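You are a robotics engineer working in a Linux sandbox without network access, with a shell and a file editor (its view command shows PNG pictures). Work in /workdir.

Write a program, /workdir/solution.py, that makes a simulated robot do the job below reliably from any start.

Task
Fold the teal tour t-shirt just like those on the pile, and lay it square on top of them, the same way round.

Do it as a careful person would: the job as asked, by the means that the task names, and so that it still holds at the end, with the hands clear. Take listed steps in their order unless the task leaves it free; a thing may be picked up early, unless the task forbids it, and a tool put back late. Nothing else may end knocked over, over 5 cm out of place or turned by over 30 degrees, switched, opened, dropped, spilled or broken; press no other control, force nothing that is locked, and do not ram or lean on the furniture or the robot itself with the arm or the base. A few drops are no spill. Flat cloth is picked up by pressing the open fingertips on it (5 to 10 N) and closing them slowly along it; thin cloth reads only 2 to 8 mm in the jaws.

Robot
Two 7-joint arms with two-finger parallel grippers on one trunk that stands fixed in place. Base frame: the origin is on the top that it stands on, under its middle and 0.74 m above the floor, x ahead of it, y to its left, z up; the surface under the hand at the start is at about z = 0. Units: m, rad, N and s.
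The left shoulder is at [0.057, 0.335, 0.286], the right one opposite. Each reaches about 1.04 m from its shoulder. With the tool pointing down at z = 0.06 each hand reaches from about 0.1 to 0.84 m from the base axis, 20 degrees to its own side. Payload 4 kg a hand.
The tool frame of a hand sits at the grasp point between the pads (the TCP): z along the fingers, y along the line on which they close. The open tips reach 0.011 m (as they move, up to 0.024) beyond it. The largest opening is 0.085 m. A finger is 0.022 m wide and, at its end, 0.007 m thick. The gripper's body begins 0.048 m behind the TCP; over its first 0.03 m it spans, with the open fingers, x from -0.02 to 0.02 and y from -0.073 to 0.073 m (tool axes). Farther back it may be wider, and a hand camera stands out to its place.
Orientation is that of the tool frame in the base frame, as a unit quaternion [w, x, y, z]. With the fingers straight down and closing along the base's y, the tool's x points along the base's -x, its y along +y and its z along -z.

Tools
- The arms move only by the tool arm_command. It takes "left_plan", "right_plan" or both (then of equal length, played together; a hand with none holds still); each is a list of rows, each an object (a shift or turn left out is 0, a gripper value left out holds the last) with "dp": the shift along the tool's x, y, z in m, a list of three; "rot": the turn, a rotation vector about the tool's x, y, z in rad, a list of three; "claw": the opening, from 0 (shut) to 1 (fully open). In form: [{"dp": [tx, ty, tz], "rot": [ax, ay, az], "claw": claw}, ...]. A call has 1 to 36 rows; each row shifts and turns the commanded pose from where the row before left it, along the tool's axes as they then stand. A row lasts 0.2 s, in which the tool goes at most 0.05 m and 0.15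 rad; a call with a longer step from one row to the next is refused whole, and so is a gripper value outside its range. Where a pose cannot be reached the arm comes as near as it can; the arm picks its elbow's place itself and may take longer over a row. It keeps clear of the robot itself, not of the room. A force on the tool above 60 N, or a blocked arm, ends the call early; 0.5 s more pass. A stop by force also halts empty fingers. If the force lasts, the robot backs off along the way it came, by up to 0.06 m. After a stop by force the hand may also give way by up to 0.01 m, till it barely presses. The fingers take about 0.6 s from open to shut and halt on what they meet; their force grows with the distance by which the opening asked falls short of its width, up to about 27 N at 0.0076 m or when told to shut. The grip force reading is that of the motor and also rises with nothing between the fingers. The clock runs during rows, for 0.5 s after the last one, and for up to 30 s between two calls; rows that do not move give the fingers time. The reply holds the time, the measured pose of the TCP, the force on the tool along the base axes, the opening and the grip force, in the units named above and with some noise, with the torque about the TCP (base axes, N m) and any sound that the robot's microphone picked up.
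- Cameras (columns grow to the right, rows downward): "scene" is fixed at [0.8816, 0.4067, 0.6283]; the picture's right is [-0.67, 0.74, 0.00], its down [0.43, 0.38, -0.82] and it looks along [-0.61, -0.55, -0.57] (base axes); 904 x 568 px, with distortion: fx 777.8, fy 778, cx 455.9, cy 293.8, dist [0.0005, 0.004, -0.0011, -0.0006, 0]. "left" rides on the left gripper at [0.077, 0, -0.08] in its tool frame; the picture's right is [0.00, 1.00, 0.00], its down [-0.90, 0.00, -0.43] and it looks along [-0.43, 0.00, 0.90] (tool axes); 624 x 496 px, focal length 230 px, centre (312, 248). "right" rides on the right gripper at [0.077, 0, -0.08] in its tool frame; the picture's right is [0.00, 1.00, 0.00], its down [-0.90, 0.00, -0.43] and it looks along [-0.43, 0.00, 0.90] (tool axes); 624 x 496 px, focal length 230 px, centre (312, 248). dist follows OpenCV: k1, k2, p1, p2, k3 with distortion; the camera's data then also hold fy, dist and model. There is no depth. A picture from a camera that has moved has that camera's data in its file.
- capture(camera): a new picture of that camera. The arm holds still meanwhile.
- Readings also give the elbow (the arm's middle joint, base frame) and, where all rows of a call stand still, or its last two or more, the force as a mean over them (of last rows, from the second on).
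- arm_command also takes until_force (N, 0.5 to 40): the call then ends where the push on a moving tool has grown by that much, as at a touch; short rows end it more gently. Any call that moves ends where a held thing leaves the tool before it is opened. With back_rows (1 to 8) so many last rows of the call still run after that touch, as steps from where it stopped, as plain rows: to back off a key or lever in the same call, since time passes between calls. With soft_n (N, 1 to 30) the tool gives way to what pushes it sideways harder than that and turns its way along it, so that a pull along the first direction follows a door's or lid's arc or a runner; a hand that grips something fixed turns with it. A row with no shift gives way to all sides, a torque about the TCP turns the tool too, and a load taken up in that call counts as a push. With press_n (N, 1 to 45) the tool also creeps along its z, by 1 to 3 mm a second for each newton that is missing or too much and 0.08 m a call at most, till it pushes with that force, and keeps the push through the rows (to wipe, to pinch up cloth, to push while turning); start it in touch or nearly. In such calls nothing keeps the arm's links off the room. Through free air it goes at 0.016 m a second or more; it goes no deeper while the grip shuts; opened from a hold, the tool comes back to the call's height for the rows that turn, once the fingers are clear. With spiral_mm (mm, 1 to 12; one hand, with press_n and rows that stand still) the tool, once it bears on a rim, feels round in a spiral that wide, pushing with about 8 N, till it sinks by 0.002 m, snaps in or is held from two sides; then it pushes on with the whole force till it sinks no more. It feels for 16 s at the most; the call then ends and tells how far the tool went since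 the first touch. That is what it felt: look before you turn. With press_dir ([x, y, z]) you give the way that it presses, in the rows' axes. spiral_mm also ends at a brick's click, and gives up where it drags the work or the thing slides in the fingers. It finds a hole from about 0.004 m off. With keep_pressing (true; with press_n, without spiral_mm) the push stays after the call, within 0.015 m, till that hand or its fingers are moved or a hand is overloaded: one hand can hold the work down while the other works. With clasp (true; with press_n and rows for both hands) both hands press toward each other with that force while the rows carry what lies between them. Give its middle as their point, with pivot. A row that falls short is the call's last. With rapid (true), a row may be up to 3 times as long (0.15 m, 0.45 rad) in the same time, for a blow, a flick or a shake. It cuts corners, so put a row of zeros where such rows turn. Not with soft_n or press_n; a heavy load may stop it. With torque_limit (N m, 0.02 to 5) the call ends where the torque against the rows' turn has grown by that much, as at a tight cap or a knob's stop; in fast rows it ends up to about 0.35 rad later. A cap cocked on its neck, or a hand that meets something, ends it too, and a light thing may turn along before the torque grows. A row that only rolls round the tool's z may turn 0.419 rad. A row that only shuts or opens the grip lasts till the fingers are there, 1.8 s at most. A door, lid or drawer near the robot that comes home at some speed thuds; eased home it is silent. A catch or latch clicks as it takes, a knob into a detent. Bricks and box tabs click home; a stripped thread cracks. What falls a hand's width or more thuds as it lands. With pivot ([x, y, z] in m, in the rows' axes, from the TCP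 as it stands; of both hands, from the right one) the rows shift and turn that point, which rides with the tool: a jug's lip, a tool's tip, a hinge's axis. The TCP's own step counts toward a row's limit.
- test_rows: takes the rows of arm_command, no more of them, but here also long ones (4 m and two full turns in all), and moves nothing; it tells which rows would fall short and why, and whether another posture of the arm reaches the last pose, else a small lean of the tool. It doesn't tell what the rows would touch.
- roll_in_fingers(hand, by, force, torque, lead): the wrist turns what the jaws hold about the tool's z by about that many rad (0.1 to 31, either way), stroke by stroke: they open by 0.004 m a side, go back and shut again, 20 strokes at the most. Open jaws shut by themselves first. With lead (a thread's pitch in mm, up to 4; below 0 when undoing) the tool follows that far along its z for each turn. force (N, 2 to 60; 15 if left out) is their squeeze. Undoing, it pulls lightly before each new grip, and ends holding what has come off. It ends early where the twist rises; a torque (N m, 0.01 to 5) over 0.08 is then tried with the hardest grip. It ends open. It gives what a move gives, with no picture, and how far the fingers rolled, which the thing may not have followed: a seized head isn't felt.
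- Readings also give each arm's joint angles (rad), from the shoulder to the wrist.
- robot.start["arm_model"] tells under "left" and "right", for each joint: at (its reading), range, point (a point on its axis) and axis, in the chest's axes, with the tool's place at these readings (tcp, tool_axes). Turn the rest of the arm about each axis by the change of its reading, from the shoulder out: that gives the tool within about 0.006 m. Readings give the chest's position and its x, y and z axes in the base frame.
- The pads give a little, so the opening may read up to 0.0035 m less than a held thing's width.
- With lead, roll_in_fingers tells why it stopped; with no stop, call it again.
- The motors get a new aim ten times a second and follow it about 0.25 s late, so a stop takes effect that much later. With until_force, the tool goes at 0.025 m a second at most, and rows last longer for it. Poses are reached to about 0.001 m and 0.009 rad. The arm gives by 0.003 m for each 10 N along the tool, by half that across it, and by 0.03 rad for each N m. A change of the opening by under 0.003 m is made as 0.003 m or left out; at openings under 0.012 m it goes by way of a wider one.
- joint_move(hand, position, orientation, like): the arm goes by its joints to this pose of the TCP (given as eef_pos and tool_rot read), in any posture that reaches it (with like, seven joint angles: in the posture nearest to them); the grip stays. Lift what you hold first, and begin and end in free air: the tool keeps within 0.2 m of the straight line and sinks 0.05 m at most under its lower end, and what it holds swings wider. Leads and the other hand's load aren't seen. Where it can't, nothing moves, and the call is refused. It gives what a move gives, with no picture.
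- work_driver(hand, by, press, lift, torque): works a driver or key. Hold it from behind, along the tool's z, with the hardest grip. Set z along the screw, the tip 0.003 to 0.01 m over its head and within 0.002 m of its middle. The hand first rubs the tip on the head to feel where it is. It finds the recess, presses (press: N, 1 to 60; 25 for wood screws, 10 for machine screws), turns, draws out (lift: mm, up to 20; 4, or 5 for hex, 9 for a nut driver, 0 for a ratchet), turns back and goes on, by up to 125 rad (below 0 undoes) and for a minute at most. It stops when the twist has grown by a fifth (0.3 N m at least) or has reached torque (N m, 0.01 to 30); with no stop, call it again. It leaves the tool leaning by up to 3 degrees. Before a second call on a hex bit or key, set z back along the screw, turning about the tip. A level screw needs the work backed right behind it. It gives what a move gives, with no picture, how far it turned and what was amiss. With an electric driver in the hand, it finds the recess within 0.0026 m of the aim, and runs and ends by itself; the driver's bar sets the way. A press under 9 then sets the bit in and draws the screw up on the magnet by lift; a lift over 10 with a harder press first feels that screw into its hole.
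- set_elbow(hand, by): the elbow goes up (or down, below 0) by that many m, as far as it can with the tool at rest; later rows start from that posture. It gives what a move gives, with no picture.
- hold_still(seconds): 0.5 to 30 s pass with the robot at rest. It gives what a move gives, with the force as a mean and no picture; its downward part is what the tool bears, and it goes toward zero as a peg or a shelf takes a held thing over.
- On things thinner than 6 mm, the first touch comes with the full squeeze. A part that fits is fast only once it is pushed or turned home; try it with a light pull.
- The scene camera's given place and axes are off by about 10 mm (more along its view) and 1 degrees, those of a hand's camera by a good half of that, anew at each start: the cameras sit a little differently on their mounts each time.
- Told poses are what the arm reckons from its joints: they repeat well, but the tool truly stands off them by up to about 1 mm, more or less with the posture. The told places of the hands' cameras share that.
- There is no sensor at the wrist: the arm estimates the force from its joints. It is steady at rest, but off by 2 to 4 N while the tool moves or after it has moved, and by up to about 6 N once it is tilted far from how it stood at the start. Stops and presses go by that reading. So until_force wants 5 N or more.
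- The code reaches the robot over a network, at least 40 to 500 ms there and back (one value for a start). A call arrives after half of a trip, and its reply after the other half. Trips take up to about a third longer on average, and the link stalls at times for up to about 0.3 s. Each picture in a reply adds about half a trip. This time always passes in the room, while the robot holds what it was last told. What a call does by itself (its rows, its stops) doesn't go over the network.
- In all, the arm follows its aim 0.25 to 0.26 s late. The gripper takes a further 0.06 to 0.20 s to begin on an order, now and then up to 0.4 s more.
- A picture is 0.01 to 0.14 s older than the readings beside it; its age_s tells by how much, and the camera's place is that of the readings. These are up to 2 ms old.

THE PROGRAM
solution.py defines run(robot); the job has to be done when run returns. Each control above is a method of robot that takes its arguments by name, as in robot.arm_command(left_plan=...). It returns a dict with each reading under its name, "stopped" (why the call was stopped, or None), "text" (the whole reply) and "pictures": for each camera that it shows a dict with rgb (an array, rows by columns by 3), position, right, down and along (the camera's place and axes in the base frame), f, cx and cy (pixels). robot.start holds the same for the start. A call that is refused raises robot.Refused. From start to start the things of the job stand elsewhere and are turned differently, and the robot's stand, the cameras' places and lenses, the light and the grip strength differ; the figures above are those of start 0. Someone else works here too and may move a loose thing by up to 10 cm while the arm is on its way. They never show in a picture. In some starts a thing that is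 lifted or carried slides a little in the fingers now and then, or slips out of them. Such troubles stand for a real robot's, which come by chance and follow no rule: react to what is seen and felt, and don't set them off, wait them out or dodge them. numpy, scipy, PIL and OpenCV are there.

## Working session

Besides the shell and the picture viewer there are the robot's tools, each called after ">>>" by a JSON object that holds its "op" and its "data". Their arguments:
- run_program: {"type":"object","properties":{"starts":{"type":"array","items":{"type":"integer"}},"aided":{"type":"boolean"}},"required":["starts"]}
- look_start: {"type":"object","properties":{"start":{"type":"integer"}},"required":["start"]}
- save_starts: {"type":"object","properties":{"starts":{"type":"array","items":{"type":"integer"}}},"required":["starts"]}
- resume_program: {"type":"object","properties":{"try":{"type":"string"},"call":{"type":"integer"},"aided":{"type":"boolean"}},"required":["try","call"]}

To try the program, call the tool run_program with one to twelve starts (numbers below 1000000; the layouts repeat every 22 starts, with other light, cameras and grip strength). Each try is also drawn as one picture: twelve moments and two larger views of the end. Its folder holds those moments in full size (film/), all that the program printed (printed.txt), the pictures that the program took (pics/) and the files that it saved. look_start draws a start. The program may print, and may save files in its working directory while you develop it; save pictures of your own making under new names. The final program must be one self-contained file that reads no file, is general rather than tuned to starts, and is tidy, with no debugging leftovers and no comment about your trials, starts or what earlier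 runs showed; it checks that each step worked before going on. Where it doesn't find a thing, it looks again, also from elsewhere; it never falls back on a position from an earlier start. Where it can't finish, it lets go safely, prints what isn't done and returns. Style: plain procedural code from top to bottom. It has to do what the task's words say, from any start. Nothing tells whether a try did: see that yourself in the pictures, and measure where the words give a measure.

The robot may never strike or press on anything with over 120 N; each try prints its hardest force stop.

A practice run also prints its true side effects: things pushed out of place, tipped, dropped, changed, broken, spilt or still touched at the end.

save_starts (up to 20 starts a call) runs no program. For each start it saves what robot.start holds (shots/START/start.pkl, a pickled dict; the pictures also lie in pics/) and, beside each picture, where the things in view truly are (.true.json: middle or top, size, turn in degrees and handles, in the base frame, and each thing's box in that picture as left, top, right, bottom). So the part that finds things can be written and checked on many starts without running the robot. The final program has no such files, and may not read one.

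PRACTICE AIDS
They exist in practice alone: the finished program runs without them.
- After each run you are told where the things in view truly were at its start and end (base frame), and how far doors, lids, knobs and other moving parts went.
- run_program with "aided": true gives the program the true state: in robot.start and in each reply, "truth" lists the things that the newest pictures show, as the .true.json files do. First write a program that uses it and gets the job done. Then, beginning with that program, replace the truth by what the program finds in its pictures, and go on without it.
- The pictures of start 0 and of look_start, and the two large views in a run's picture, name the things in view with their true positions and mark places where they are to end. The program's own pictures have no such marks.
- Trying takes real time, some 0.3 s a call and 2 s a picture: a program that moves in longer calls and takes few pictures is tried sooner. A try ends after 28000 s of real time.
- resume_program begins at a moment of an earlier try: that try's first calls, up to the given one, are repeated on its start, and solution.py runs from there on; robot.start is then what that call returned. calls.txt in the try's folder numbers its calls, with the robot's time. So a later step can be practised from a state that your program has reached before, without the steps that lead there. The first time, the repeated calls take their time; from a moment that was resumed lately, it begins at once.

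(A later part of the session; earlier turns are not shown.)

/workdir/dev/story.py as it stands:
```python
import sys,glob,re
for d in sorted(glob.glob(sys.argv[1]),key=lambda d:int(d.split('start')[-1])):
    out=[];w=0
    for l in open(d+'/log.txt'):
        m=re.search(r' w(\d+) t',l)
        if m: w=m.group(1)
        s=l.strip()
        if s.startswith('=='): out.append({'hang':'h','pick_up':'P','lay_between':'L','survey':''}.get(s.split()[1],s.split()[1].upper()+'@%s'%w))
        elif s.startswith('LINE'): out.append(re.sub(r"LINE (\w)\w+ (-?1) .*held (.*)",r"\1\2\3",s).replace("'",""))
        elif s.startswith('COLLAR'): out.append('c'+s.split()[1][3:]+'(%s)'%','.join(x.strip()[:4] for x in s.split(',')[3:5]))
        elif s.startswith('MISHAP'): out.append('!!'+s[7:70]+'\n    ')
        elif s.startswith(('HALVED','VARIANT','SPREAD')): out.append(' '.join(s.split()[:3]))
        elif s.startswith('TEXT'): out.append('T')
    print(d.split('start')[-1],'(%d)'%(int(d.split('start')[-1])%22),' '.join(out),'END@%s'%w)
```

>>> {"op": "run_program", "data": {"starts": [135,136,138,139,141,142,143,144,148,149,151,329], "aided": true}}

```text
start 135: the program ran to its end; ended at 813 s after 266 calls; force stops 0; side effects: none; picture: runs/021_start135/film.png
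truly, at the start (base frame, m): teal tour t-shirt middle [0.47, 0.103, 0.041], its own corners (two of the hem, then the upper outer ends) [[0.337, 0.153, 0.002], [0.472, 0.121, 0.001], [0.381, 0.031, 0.003], [0.405, 0.185, 0.001]], the middle of its top edge [0.61, 0.087, 0.009], 13% lying open; folded tour t-shirt middle [0.357, -0.24, 0.049], turned 95.0 degrees; folded tour t-shirt middle [0.348, -0.243, 0.029], turned 97.0 degrees; folded tour t-shirt middle [0.343, -0.246, 0.009], turned 94.0 degrees
truly, at the end (base frame, m): teal tour t-shirt middle [0.374, -0.242, 0.072], its own corners (two of the hem, then the upper outer ends) [[0.274, -0.222, 0.061], [0.2, -0.178, 0.06], [0.349, -0.266, 0.086], [0.318, -0.255, 0.062]], the middle of its top edge [0.204, -0.257, 0.061], 29% lying open
The shirt lies folded on the pile.

start 136: the program ran to its end; ended at 957 s after 301 calls; force stops 0; side effects: none; picture: runs/021_start136/film.png
truly, at the start (base frame, m): teal tour t-shirt middle [0.571, 0.041, 0.041], its own corners (two of the hem, then the upper outer ends) [[0.437, -0.006, 0.002], [0.56, 0.056, 0.001], [0.549, -0.072, 0.003], [0.468, 0.062, 0.001]], the middle of its top edge [0.688, 0.119, 0.009], 13% lying open; folded tour t-shirt middle [0.787, -0.262, 0.049], turned 144.0 degrees; folded tour t-shirt middle [0.78, -0.268, 0.029], turned 145.0 degrees; folded tour t-shirt middle [0.784, -0.278, 0.009], turned 142.0 degrees
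truly, at the end (base frame, m): teal tour t-shirt middle [0.788, -0.231, 0.071], its own corners (two of the hem, then the upper outer ends) [[0.771, -0.373, 0.061], [0.691, -0.312, 0.075], [0.776, -0.3, 0.072], [0.756, -0.264, 0.06]], the middle of its top edge [0.676, -0.382, 0.06], 31% lying open
The shirt lies folded on the pile.

start 138: the program ran to its end; ended at 1048 s after 356 calls; force stops 0; side effects: none; picture: runs/021_start138/film.png
truly, at the start (base frame, m): teal tour t-shirt middle [0.442, -0.002, 0.041], its own corners (two of the hem, then the upper outer ends) [[0.304, 0.035, 0.002], [0.441, 0.016, 0.001], [0.359, -0.083, 0.003], [0.369, 0.074, 0.001]], the middle of its top edge [0.582, -0.004, 0.009], 13% lying open; folded tour t-shirt middle [0.453, -0.36, 0.049], turned 91.0 degrees; folded tour t-shirt middle [0.444, -0.357, 0.029], turned 92.0 degrees; folded tour t-shirt middle [0.437, -0.36, 0.009], turned 90.0 degrees
truly, at the end (base frame, m): teal tour t-shirt middle [0.477, -0.364, 0.071], its own corners (two of the hem, then the upper outer ends) [[0.393, -0.413, 0.065], [0.351, -0.319, 0.074], [0.411, -0.397, 0.069], [0.441, -0.349, 0.06]], the middle of its top edge [0.287, -0.36, 0.061], 30% lying open
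The shirt lies folded on the pile.

start 139: the program ran to its end; ended at 954 s after 345 calls; force stops 0; side effects: none; picture: runs/021_start139/film.png
truly, at the start (base frame, m): teal tour t-shirt middle [0.511, -0.109, 0.041], its own corners (two of the hem, then the upper outer ends) [[0.402, -0.201, 0.002], [0.496, -0.099, 0.001], [0.531, -0.223, 0.003], [0.408, -0.126, 0.001]], the middle of its top edge [0.594, 0.005, 0.009], 13% lying open; folded tour t-shirt middle [0.687, -0.375, 0.049], turned 118.0 degrees; folded tour t-shirt middle [0.679, -0.375, 0.029], turned 119.0 degrees; folded tour t-shirt middle [0.68, -0.385, 0.009], turned 116.0 degrees
truly, at the end (base frame, m): teal tour t-shirt middle [0.715, -0.354, 0.072], its own corners (two of the hem, then the upper outer ends) [[0.624, -0.418, 0.06], [0.588, -0.398, 0.062], [0.678, -0.44, 0.08], [0.686, -0.398, 0.06]], the middle of its top edge [0.569, -0.456, 0.061], 28% lying open
The shirt lies folded on the pile.

start 141: the program ran to its end; ended at 932 s after 322 calls; force stops 0; side effects: w tee is still touched; picture: runs/021_start141/film.png
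truly, at the start (base frame, m): teal tour t-shirt middle [0.387, 0.092, 0.041], its own corners (two of the hem, then the upper outer ends) [[0.246, 0.107, 0.002], [0.384, 0.11, 0.001], [0.319, -0.001, 0.003], [0.303, 0.155, 0.001]], the middle of its top edge [0.526, 0.112, 0.009], 13% lying open; folded tour t-shirt middle [0.371, -0.255, 0.049], turned 85.0 degrees; folded tour t-shirt middle [0.362, -0.244, 0.029], turned 86.0 degrees; folded tour t-shirt middle [0.356, -0.247, 0.009], turned 83.0 degrees
truly, at the end (base frame, m): teal tour t-shirt middle [0.379, -0.091, 0.045], its own corners (two of the hem, then the upper outer ends) [[0.408, -0.036, 0.002], [0.321, 0.258, 0.001], [0.461, 0.0, 0.006], [0.428, -0.335, 0.086]], the middle of its top edge [0.464, -0.255, 0.065], 29% lying open
   S["reply"] = S["robot"].arm_command(**{h + "_plan": plans[h][i:i + 36] for h in hands}, **options)
                 ~~~~~~~~~~~~~~~~~~~~~~^^^^^^^^^^^^^^^^^^^^^^^^^^^^^^^^^^^^^^^^^^^^^^^^^^^^^^^^^^^^^^^
  File "solution.py", line 1128, in arm_command
    if time.time() - D['t0'] > WALL: raise TimeoutError('wall')
                                     ^^^^^^^^^^^^^^^^^^^^^^^^^^
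TimeoutError: wall

start 142: the program ran to its end; ended at 703 s after 265 calls; force stops 0; side effects: none; picture: runs/021_start142/film.png
truly, at the start (base frame, m): teal tour t-shirt middle [0.474, 0.032, 0.041], its own corners (two of the hem, then the upper outer ends) [[0.37, -0.066, 0.002], [0.458, 0.041, 0.001], [0.5, -0.081, 0.003], [0.372, 0.009, 0.001]], the middle of its top edge [0.55, 0.15, 0.009], 13% lying open; folded tour t-shirt middle [0.616, -0.246, 0.049], turned 131.0 degrees; folded tour t-shirt middle [0.602, -0.247, 0.029], turned 132.0 degrees
truly, at the end (base frame, m): teal tour t-shirt middle [0.655, -0.234, 0.071], its own corners (two of the hem, then the upper outer ends) [[0.588, -0.312, 0.066], [0.543, -0.286, 0.07], [0.63, -0.339, 0.076], [0.61, -0.247, 0.06]], the middle of its top edge [0.528, -0.337, 0.061], 29% lying open
The shirt lies folded on the pile.

start 143: the program ran to its end; ended at 875 s after 297 calls; force stops 0; side effects: none; picture: runs/021_start143/film.png
truly, at the start (base frame, m): teal tour t-shirt middle [0.366, 0.321, 0.041], its own corners (two of the hem, then the upper outer ends) [[0.249, 0.24, 0.002], [0.352, 0.333, 0.001], [0.374, 0.206, 0.003], [0.261, 0.315, 0.001]], the middle of its top edge [0.459, 0.427, 0.009], 13% lying open; folded tour t-shirt middle [0.622, 0.028, 0.049], turned 122.0 degrees; folded tour t-shirt middle [0.61, 0.03, 0.029], turned 124.0 degrees; folded tour t-shirt middle [0.611, 0.02, 0.009], turned 121.0 degrees
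truly, at the end (base frame, m): teal tour t-shirt middle [0.64, 0.038, 0.073], its own corners (two of the hem, then the upper outer ends) [[0.55, -0.024, 0.067], [0.521, 0.017, 0.062], [0.629, -0.003, 0.089], [0.622, -0.039, 0.06]], the middle of its top edge [0.49, -0.066, 0.06], 29% lying open
The shirt lies folded on the pile.

start 144: the program ran to its end; ended at 1044 s after 342 calls; force stops 0; side effects: w tee is still touched; picture: runs/021_start144/film.png
truly, at the start (base frame, m): teal tour t-shirt middle [0.425, 0.015, 0.041], its own corners (two of the hem, then the upper outer ends) [[0.312, 0.103, 0.002], [0.432, 0.033, 0.001], [0.318, -0.028, 0.003], [0.387, 0.113, 0.001]], the middle of its top edge [0.554, -0.041, 0.009], 13% lying open; folded tour t-shirt middle [0.437, -0.31, 0.049], turned 84.0 degrees; folded tour t-shirt middle [0.427, -0.298, 0.029], turned 85.0 degrees; folded tour t-shirt middle [0.422, -0.301, 0.009], turned 82.0 degrees
truly, at the end (base frame, m): teal tour t-shirt middle [0.371, 0.239, 0.107], its own corners (two of the hem, then the upper outer ends) [[0.394, 0.161, 0.009], [0.433, -0.106, 0.012], [0.437, 0.095, 0.004], [0.388, 0.418, 0.435]], the middle of its top edge [0.388, 0.42, 0.081], 23% lying open; folded tour t-shirt middle [0.438, -0.309, 0.049], turned 83.0 degrees; folded tour t-shirt middle [0.427, -0.298, 0.029], turned 85.0 degrees; folded tour t-shirt middle [0.422, -0.301, 0.009], turned 82.0 degrees
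   S["reply"] = S["robot"].arm_command(**{h + "_plan": plans[h][i:i + 36] for h in hands}, **options)
                 ~~~~~~~~~~~~~~~~~~~~~~^^^^^^^^^^^^^^^^^^^^^^^^^^^^^^^^^^^^^^^^^^^^^^^^^^^^^^^^^^^^^^^
  File "solution.py", line 1128, in arm_command
    if time.time() - D['t0'] > WALL: raise TimeoutError('wall')
                                     ^^^^^^^^^^^^^^^^^^^^^^^^^^
TimeoutError: wall

start 148: the program ran to its end; ended at 1040 s after 375 calls; force stops 0; side effects: w tee is still touched; picture: runs/021_start148/film.png
truly, at the start (base frame, m): teal tour t-shirt middle [0.495, 0.059, 0.041], its own corners (two of the hem, then the upper outer ends) [[0.372, -0.012, 0.002], [0.482, 0.071, 0.001], [0.494, -0.057, 0.003], [0.39, 0.061, 0.001]], the middle of its top edge [0.596, 0.156, 0.009], 13% lying open; folded tour t-shirt middle [0.627, -0.29, 0.049], turned 139.0 degrees; folded tour t-shirt middle [0.621, -0.297, 0.029], turned 140.0 degrees; folded tour t-shirt middle [0.62, -0.303, 0.009], turned 138.0 degrees
truly, at the end (base frame, m): teal tour t-shirt middle [0.381, 0.103, 0.107], its own corners (two of the hem, then the upper outer ends) [[0.331, 0.048, 0.007], [0.435, -0.186, 0.014], [0.438, -0.115, 0.008], [0.34, 0.278, 0.435]], the middle of its top edge [0.322, 0.191, 0.089], 22% lying open; folded tour t-shirt middle [0.628, -0.299, 0.029], turned 142.0 degrees; folded tour t-shirt middle [0.626, -0.305, 0.009], turned 139.0 degrees; folded tour t-shirt middle [0.636, -0.292, 0.049], turned 142.0 degrees
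   S["reply"] = S["robot"].arm_command(**{h + "_plan": plans[h][i:i + 36] for h in hands}, **options)
                 ~~~~~~~~~~~~~~~~~~~~~~^^^^^^^^^^^^^^^^^^^^^^^^^^^^^^^^^^^^^^^^^^^^^^^^^^^^^^^^^^^^^^^
  File "solution.py", line 1128, in arm_command
    if time.time() - D['t0'] > WALL: raise TimeoutError('wall')
                                     ^^^^^^^^^^^^^^^^^^^^^^^^^^
TimeoutError: wall

start 149: the program ran to its end; ended at 846 s after 281 calls; force stops 0; side effects: none; picture: runs/021_start149/film.png
truly, at the start (base frame, m): teal tour t-shirt middle [0.5, -0.163, 0.041], its own corners (two of the hem, then the upper outer ends) [[0.367, -0.215, 0.002], [0.489, -0.148, 0.001], [0.482, -0.277, 0.003], [0.396, -0.145, 0.001]], the middle of its top edge [0.614, -0.082, 0.009], 13% lying open
truly, at the end (base frame, m): teal tour t-shirt middle [0.683, -0.386, 0.071], its own corners (two of the hem, then the upper outer ends) [[0.632, -0.479, 0.071], [0.569, -0.44, 0.06], [0.685, -0.439, 0.082], [0.653, -0.449, 0.06]], the middle of its top edge [0.547, -0.5, 0.061], 29% lying open
The shirt lies folded on the pile.

start 151: the program ran to its end; ended at 1016 s after 351 calls; force stops 0; side effects: w tee is still touched; picture: runs/021_start151/film.png
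truly, at the start (base frame, m): teal tour t-shirt middle [0.474, 0.072, 0.041], its own corners (two of the hem, then the upper outer ends) [[0.332, 0.086, 0.002], [0.471, 0.09, 0.001], [0.407, -0.021, 0.003], [0.39, 0.135, 0.001]], the middle of its top edge [0.613, 0.093, 0.009], 13% lying open; folded tour t-shirt middle [0.481, -0.296, 0.049], turned 97.0 degrees; folded tour t-shirt middle [0.472, -0.297, 0.029], turned 98.0 degrees; folded tour t-shirt middle [0.467, -0.305, 0.009], turned 96.0 degrees
truly, at the end (base frame, m): teal tour t-shirt middle [0.427, 0.257, 0.436], its own corners (two of the hem, then the upper outer ends) [[0.418, 0.477, 0.226], [0.379, 0.664, 0.529], [0.383, 0.238, 0.274], [0.458, 0.011, 0.306]], the middle of its top edge [0.453, -0.002, 0.469], 16% lying open
   S["reply"] = S["robot"].arm_command(**{h + "_plan": plans[h][i:i + 36] for h in hands}, **options)
                 ~~~~~~~~~~~~~~~~~~~~~~^^^^^^^^^^^^^^^^^^^^^^^^^^^^^^^^^^^^^^^^^^^^^^^^^^^^^^^^^^^^^^^
  File "solution.py", line 1128, in arm_command
    if time.time() - D['t0'] > WALL: raise TimeoutError('wall')
                                     ^^^^^^^^^^^^^^^^^^^^^^^^^^
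TimeoutError: wall

start 329: the program ran to its end; ended at 1166 s after 344 calls; force stops 0; side effects: w pile was pushed out of place; w pile was pushed out of place; w tee is still touched; picture: runs/021_start329/film.png
truly, at the start (base frame, m): teal tour t-shirt middle [0.622, -0.396, 0.041], its own corners (two of the hem, then the upper outer ends) [[0.484, -0.358, 0.002], [0.621, -0.378, 0.001], [0.539, -0.476, 0.003], [0.549, -0.32, 0.001]], the middle of its top edge [0.762, -0.399, 0.009], 13% lying open; folded tour t-shirt middle [0.536, -0.708, 0.049], turned 94.0 degrees; folded tour t-shirt middle [0.527, -0.709, 0.029], turned 95.0 degrees; folded tour t-shirt middle [0.521, -0.712, 0.009], turned 93.0 degrees
truly, at the end (base frame, m): teal tour t-shirt middle [0.48, -0.156, 0.031], its own corners (two of the hem, then the upper outer ends) [[0.494, -0.054, 0.035], [0.539, 0.039, 0.047], [0.431, -0.144, 0.018], [0.458, -0.296, 0.085]], the middle of its top edge [0.398, -0.291, 0.034], 21% lying open
   S["reply"] = S["robot"].arm_command(**{h + "_plan": plans[h][i:i + 36] for h in hands}, **options)
                 ~~~~~~~~~~~~~~~~~~~~~~^^^^^^^^^^^^^^^^^^^^^^^^^^^^^^^^^^^^^^^^^^^^^^^^^^^^^^^^^^^^^^^
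  File "solution.py", line 1128, in arm_command
    if time.time() - D['t0'] > WALL: raise TimeoutError('wall')
                                     ^^^^^^^^^^^^^^^^^^^^^^^^^^
TimeoutError: wall
```

```bash
cd /workdir; sed -i "s/elif s.startswith('TEXT'): out.append('T')/elif s.startswith('CHECK'): out.append('PASS')/" dev/story.py; python3 dev/story.py 'runs/021_*'; grep -H "RESULT" runs/021_*/log.txt | sed 's/runs\/021_start//; s/\/log.txt: *RESULT//; s/hem.*neck/neck/' | cut -c1-200
```

```text
135 (3)  P h h L r1[h1 0.04, u1 0.02] c210(1.24,-0.6) h L l-1[h0 0.01, u0 0.02] c065(0.17,-0.1) h L r1[h1 0.02, u1 0.01] c025(0.46,0.48) h L r-1[h1 0.01, u1 0.02] c023(0.46,0.56) SPREAD side 1 HALVE@2822 c042(0.17,0.28) !!halved_frame the collar does not lie open, or the fold across i
     P h h L r1[u0 0.01, h0 0.01] c016(0.52,0.44) h L l-1[u1 0.01, h1 0.03] c023(0.76,0.47) h L r-1[h1 0.02, u1 0.02] c020(0.46,0.50) SPREAD side 1 HALVE@4910 c016(0.19,0.47) HALVED L 0.348 STACK@5121 CHECK@5397 PASS PAT@5401 END@5558
136 (4)  P h h L l1[u0 0.12, h0 0.12] c054(0.28,1.02) h L l-1[u0 0.01, h0 0.02] c013(0.5,0.43) h L l1[u0 0.02, h0 0.02] c018(0.45,0.49) SPREAD side 1 HALVE@2140 c009(0.41,0.47) HALVED L 0.370 STACK@2478 SLIDE@2478 CHECK@2908 PASS PAT@2926 !!forced
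     P h h L r1[u0 0.25, u1 0.09] c076(0.11,0.86) h L l-1[h0 0.06, u0 0.02] c088(0.65,0.41) h L l-1[u1 0.01, h1 0.01] c026(0.50,0.47) SPREAD side -1 HALVE@4977 c024(0.58,0.43) HALVED L 0.361 STACK@5224 CHECK@5582 PASS SLIDE@5602 END@5673
138 (6)  P h h L r1[h0 0.04, u0 0.00] c016(0.38,0.36) SPREAD side -1 HALVE@734 c012(0.46,0.30) HALVED L 0.357 STACK@955 CHECK@1209 PASS PAT@1212 !!forced
     P h h L r1[h1 0.07, u1 0.02] c020(0.27,0.41) h L l-1[u1 0.03, h1 0.01] c013(0.39,0.52) SPREAD side -1 HALVE@3061 c011(0.41,0.31) HALVED L 0.339 !!halve the fold across is not in its place
     P h h L r1[h0 0.03, u0 0.03] c019(0.54,0.37) SPREAD side -1 HALVE@4156 c013(0.47,0.48) HALVED L 0.372 STACK@4343 CHECK@4604 !!check cloth sticks out of the folded shirt
     P h h L r1[h1 0.07, u1 0.11] c077(0.38,-0.0) h L l1[u1 0.01, h1 0.01] c063(0.71,0.38) h L r1[h0 0.02, u0 0.02] c014(0.43,0.45) SPREAD side -1 HALVE@6285 c011(0.49,0.44) HALVED L 0.370 STACK@6463 CHECK@6674 PASS END@6682
139 (7)  P h h L l1[h0 0.02, u0 0.02] c064(0.04,0.55) h L l1[u1 0.07, u0 0.01] c063(0.10,0.91) h !!hang the shirt does not hang from the hand
     P h h L l1[h0 0.02, u0 0.03] c025(0.55,0.44) h L l-1[u1 0.01, h1 0.03] c030(0.42,0.18) h L r-1[u0 0.02, h0 0.04] c043(0.4,0.60) h L l1[u1 0.01, h1 0.03] c022(0.45,0.53) !!spread the collar does not come to lie open
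     P h h L l1[u1 0.01, h1 0.03] c013(0.45,0.42) h L r-1[h1 0.01, u1 0.02] c016(0.45,0.52) h L l1[u0 0.00, h0 0.01] c017(0.45,0.52) SPREAD side 1 HALVE@5584 c016(0.55,0.45) HALVED L 0.363 STACK@5899 SLIDE@5899 CHECK@6190 PASS PAT@6205 SLIDE@6334 END@6403
141 (9)  P h h L r1[h1 0.03, u1 0.18] c142(0.47,1.05) h L l1[h0 0.02, u0 0.01] c062(0.14,0.21) h L r-1[u1 0.03, h1 0.07] c021(0.43,0.45) h L l-1[u1 0.01, h1 0.03] c015(0.42,0.48) SPREAD side -1 HALVE@2976 c027(0.50,0.43) HALVED L 0.375 STACK@3331 CHECK@3681 PASS PAT@3684 !!forced
     P h h L r1[h1 0.20, u1 0.14] c070(0.67,0.38) h L !!lay_between stopped in row 4 (right hand): the held thing left 
     h h L l1[h0 0.14, u1 0.29] c164(0.05,0.72) h L r1[h1 0.11, u1 0.25] c059(1.15,0.38) h L r1[u1 0.06, h0 0.19] c077(0.48,0.43) h L l-1[u0 0.01, h0 0.03] c019(0.57,0.24) !!spread the collar does not come to lie open
     P h h END@7007
142 (10)  P h h L l1[u0 0.01, h0 0.03] c016(0.43,0.43) SPREAD side 1 HALVE@745 c011(0.35,0.42) HALVED L 0.357 STACK@1000 CHECK@1219 !!check cloth sticks out of the folded shirt
     P h h !!hang the shirt does not hang from the hand
     P h h L l1[u1 0.01, u0 0.01] c060(0.17,0.66) h L l1[h1 0.02, u1 0.05] c023(0.45,0.52) h L l1[u0 0.01, h0 0.02] c020(0.44,0.51) SPREAD side 1 HALVE@3943 c019(0.46,0.56) HALVED L 0.370 STACK@4200 CHECK@4422 PASS PAT@4425 END@4548
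143 (11)  P h h L l1[u1 0.10, h1 0.05] c085(1.05,0.22) h L r-1[h1 0.02, u1 0.01] c019(0.41,0.52) h L r-1[h1 0.02, u1 0.03] c015(0.45,0.52) SPREAD side 1 HALVE@1879 c031(0.46,0.30) HALVED L 0.347 STACK@2514 CHECK@2947 !!check the shirt does not match the pile in size and edges
     P h h L r1[h1 0.07, u1 0.10] c069(0.53,1.11) h L r-1[u0 0.01, h0 0.07] c064(0.33,1.53) h L l1[u1 0.01, h1 0.01] c016(0.44,0.65) h L l-1[u1 0.02, h1 0.02] c019(0.41,0.52) SPREAD side -1 HALVE@5627 c011(0.39,0.47) HALVED L 0.358 STACK@5991 CHECK@6244 PASS PAT@6247 END@6385
144 (12)  P h h L r1[h0 0.01, u0 0.01] c017(0.28,0.31) h L l-1[u1 0.01, h1 0.00] c021(0.5,0.47) SPREAD side -1 HALVE@1166 c018(0.46,0.41) HALVED L 0.362 STACK@1441 CHECK@1850 PASS PAT@1855 !!forced
     P h h L r1[h1 0.05, u1 0.14] c037(-0.3,1.01) h L l1[u0 0.01, h0 0.03] c023(0.39,0.58) SPREAD side 1 HALVE@3620 !!halve stopped in row 3 (right hand): the held thing left the to
     h h L l1[u0 0.10, h0 0.01] c039(0.01,0.49) h L l1[u1 0.28, h1 0.02] c070(0.63,0.38) h L l-1[u0 0.29, h0 0.02] c047(0.13,1.64) h L r-1[u0 0.18, h1 0.02] c046(-0.1,0.41) !!spread the collar does not come to lie open
     P h h L r1[u0 0.07, h0 0.03] c039(0.44,0.31) h L l1[u1 0.01, h1 0.03] c017(0.46,0.53) h END@7006
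148 (16)  P h h L l1[u1 0.07, h1 0.08] c035(0.46,0.40) h L l1[u0 0.02, h0 0.03] c020(0.52,0.49) SPREAD side 1 HALVE@1194 c021(0.46,0.49) HALVED L 0.362 STACK@1489 CHECK@1849 PASS PAT@1853 !!forced
     P h !!pinch stopped in row 3 (left hand): the arm was blocked; the co
     h !!pinch the fingers caught too little cloth
     h h L r1[h0 0.01, u0 0.00] c018(0.43,0.40) SPREAD side -1 HALVE@3943 c040(-0.3,0.09) !!halved_frame the collar does not lie open, or the fold across i
     P h h L l1[u0 0.09, h0 0.02] c035(0.49,0.37) h L l1[u1 0.02, h1 0.03] c021(0.41,0.54) h L l-1[u1 0.02, u0 0.01] c069(0.22,0.51) h L l-1[h0 0.04, u0 0.02] c117(0.58,0.50) !!spread the collar does not come to lie open
     P h !!hang stopped in row 17 (left hand): the held thing left the too
     P h h L l1[h0 0.03, u0 0.02] c021(0.50,0.55) h L END@7011
149 (17)  P h h L l1[u1 0.09, h1 0.05] c071(-0.0,-0.2) h L l1[u1 0.02, h1 0.02] c020(0.47,0.5) h L l-1[u1 0.03, h1 0.02] c015(0.43,0.49) h L l-1[u1 0.02, h1 0.00] c014(0.41,0.5) !!spread the collar does not come to lie open
     P h h L !!lay_between stopped in row 4 (left hand): the held thing left t
     h h L r1[u1 0.12, h1 0.01] c043(0.03,1.12) h L l-1[u1 0.02, h1 0.01] c018(0.45,0.49) SPREAD side -1 HALVE@4746 c012(0.37,0.39) HALVED L 0.347 STACK@4933 SLIDE@4933 CHECK@5228 PASS PAT@5244 SLIDE@5415 END@5498
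151 (19)  P h h L r1[h1 0.01, u1 0.04] c062(0.13,1.22) h L l1[h0 0.02, u0 0.01] c071(0.68,0.19) h L r-1[u1 0.01, h1 0.01] c025(0.4,0.49) h L l1[u0 0.00, h0 0.03] c019(0.49,0.47) SPREAD side 1 HALVE@2501 c022(0.59,0.43) HALVED L 0.356 STACK@2868 CHECK@3178 !!check the shirt does not match the pile in size and edges
     P h h L r1[h1 0.01, u0 0.20] c148(5.20,-0.2) h !!hang stopped in row 14 (left hand): the held thing left the too
     P h h L r1[u0 0.29, h0 0.02] c061(0.44,0.20) h L r-1[u1 0.10, h1 0.02] c087(2.81,0.06) h L r-1[h0 0.03, u0 0.01] c016(0.50,0.44) h L r1[h0 0.03, u0 0.01] c023(0.44,0.49) SPREAD side -1 HALVE@6201 c026(0.53,0.53) HALVED L 0.380 STACK@6392 CHECK@6573 !!check cloth sticks out of the folded shirt
     P h h L END@7005
329 (21)  P h h L l1[h0 0.02, u0 0.01] c024(0.46,0.48) h L l-1[u1 0.01, h1 0.01] c057(-0.1,-0.2) h L r-1[u0 0.04, h0 0.03] c049(-0.3,-0.1) h !!hang stopped in row 5 (left hand): the held thing left the tool
     P h h L l1[u0 0.10, h0 0.01] c033(0.29,0.38) SPREAD side 1 HALVE@3071 c031(0.26,0.24) HALVED L 0.333 !!halve the fold across is not in its place
     P h h L l1[u0 0.02, h0 0.02] c017(0.47,0.43) h L l-1[u1 0.01, h1 0.02] c013(0.52,0.47) SPREAD side -1 HALVE@4711 c025(0.55,0.34) HALVED L 0.366 STACK@4911 SLIDE@4911 CHECK@5279 !!check the shirt does not match the pile in size and edges
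     P h h L r1[h1 0.06, u1 0.10] c058(0.22,0.44) h L l-1[h0 0.15, u0 0.07] c063(1.43,0.20) h L !!lay_between stopped in row 5 (right hand): the held thing left 
     h h !!hang stopped in row 8 (right hand): the held thing left the too
     P h END@7013
135 sun [0.001, 0.171] turn -2.1
135 stacked out 0.023 corners [[-0.141, 0.033], [0.134, 0.029], [-0.142, 0.337], [0.128, 0.352]] neck [[-0.001, 0.026]] top 0.108 open 0.28
135 sun [0.001, 0.171] turn -2.2
135 patted out 0.022 corners [[-0.142, 0.033], [0.135, 0.029], [-0.144, 0.337], [0.129, 0.352]] neck [[-0.001, 0.026]] top 0.101 open 0.29
136 sun [0.005, 0.154] turn -3.6
136 stacked out 0.018 corners [[-0.158, 0.048], [0.115, 0.021], [-0.142, 0.324], [0.132, 0.355]] neck [[0.001, 0.023]] top 0.110 open 0.28
136 sun [0.005, 0.153] turn -3.3
136 patted out 0.018 corners [[-0.158, 0.048], [0.114, 0.02], [-0.144, 0.325], [0.133, 0.355]] neck [[0.002, 0.022]] top 0.107 open 0.29
136 sun [0.009, 0.173] turn 1.3
136 stacked out 0.016 corners [[-0.149, 0.036], [0.148, 0.024], [-0.151, 0.358], [0.131, 0.362]] neck [[0.007, 0.012]] top 0.096 open 0.31
138 sun [0.004, 0.151] turn 2.3
138 stacked out 0.015 corners [[-0.136, 0.019], [0.133, 0.014], [-0.133, 0.357], [0.133, 0.356]] neck [[0.007, 0.012]] top 0.104 open 0.30
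138 sun [0.005, 0.151] turn 2.2
138 patted out 0.013 corners [[-0.136, 0.019], [0.132, 0.014], [-0.133, 0.357], [0.135, 0.356]] neck [[0.007, 0.012]] top 0.099 open 0.30
138 sun [0.004, 0.159] turn -1.5
138 stacked out 0.038 corners [[-0.129, 0.02], [0.121, 0.036], [-0.114, 0.373], [0.132, 0.356]] neck [[0.003, 0.014]] top 0.106 open 0.29
138 sun [0.006, 0.163] turn 2.4
138 stacked out 0.028 corners [[-0.142, 0.027], [0.117, 0.025], [-0.158, 0.363], [0.136, 0.362]] neck [[0.007, 0.015]] top 0.102 open 0.30
139 sun [0.015, 0.178] turn 1.9
139 stacked out 0.026 corners [[-0.119, 0.048], [0.139, 0.019], [-0.134, 0.369], [0.135, 0.351]] neck [[-0.011, 0.028]] top 0.107 open 0.28
139 sun [0.013, 0.177] turn 2.4
139 patted out 0.023 corners [[-0.13, 0.057], [0.138, 0.017], [-0.134, 0.368], [0.137, 0.351]] neck [[-0.011, 0.026]] top 0.101 open 0.28
141 sun [0.017, 0.165] turn 4.1
141 stacked out 0.025 corners [[-0.155, 0.074], [0.068, 0.017], [-0.135, 0.361], [0.13, 0.37]] neck [[-0.006, 0.036]] top 0.111 open 0.27
141 sun [0.017, 0.165] turn 4.2
141 patted out 0.025 corners [[-0.155, 0.074], [0.069, 0.016], [-0.136, 0.361], [0.131, 0.37]] neck [[-0.005, 0.035]] top 0.111 open 0.27
142 sun [0.001, 0.162] turn 2.0
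142 stacked out 0.027 corners [[-0.144, 0.024], [0.128, 0.015], [-0.117, 0.366], [0.128, 0.352]] neck [[0.002, 0.014]] top 0.105 open 0.29
142 sun [0.015, 0.163] turn -0.1
142 stacked out 0.029 corners [[-0.151, 0.031], [0.118, 0.038], [-0.12, 0.364], [0.129, 0.365]] neck [[0.006, 0.037]] top 0.100 open 0.29
142 sun [0.014, 0.163] turn 0.4
142 patted out 0.027 corners [[-0.151, 0.031], [0.118, 0.037], [-0.12, 0.364], [0.13, 0.365]] neck [[0.006, 0.037]] top 0.098 open 0.29
143 sun [0.018, 0.156] turn 2.4
143 stacked out 0.031 corners [[-0.15, 0.032], [0.15, 0.035], [-0.145, 0.364], [0.132, 0.336]] neck [[0.0, 0.011]] top 0.100 open 0.32
143 sun [0.006, 0.16] turn -1.6
143 stacked out 0.019 corners [[-0.102, 0.001], [0.128, 0.033], [-0.112, 0.361], [0.129, 0.358]] neck [[-0.005, 0.019]] top 0.108 open 0.28
143 sun [0.005, 0.16] turn -1.0
143 patted out 0.019 corners [[-0.103, 0.0], [0.13, 0.03], [-0.113, 0.361], [0.13, 0.357]] neck [[-0.007, 0.018]] top 0.100 open 0.29
144 sun [0.001, 0.168] turn -0.2
144 stacked out 0.019 corners [[-0.131, 0.016], [0.135, 0.03], [-0.142, 0.346], [0.134, 0.361]] neck [[0.002, 0.015]] top 0.101 open 0.29
144 sun [0.001, 0.168] turn 0.2
144 patted out 0.021 corners [[-0.131, 0.016], [0.135, 0.029], [-0.145, 0.346], [0.135, 0.361]] neck [[0.002, 0.015]] top 0.098 open 0.30
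148 sun [0.006, 0.163] turn 2.2
148 stacked out 0.024 corners [[-0.125, 0.013], [0.117, 0.015], [-0.106, 0.366], [0.131, 0.354]] neck [[-0.01, 0.01]] top 0.107 open 0.28
148 sun [0.006, 0.163] turn 2.4
148 patted out 0.020 corners [[-0.126, 0.014], [0.117, 0.015], [-0.107, 0.366], [0.132, 0.354]] neck [[-0.01, 0.01]] top 0.100 open 0.28
149 sun [0.018, 0.161] turn -0.1
149 stacked out 0.012 corners [[-0.127, 0.026], [0.142, 0.034], [-0.134, 0.348], [0.137, 0.349]] neck [[0.006, 0.02]] top 0.098 open 0.28
149 sun [0.018, 0.161] turn 0.4
149 patted out 0.013 corners [[-0.128, 0.026], [0.143, 0.033], [-0.134, 0.348], [0.137, 0.351]] neck [[0.006, 0.02]] top 0.096 open 0.29
151 sun [0.009, 0.172] turn -1.1
151 stacked out 0.026 corners [[-0.154, 0.029], [0.149, 0.027], [-0.154, 0.342], [0.129, 0.356]] neck [[0.006, 0.01]] top 0.099 open 0.31
151 sun [0.011, 0.167] turn -1.6
151 stacked out 0.036 corners [[-0.144, 0.041], [0.111, 0.039], [-0.121, 0.359], [0.13, 0.37]] neck [[0.002, 0.022]] top 0.110 open 0.28
329 sun [-0.006, 0.158] turn -1.0
329 stacked out 0.062 corners [[-0.146, 0.02], [0.125, 0.041], [-0.131, 0.36], [0.136, 0.353]] neck [[0.001, 0.012]] top 0.106 open 0.30
```

```bash
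cd /workdir; python3 dev/zoom.py 'runs/021_*' 'stacked' 4 0.0018
```

```text
20
```

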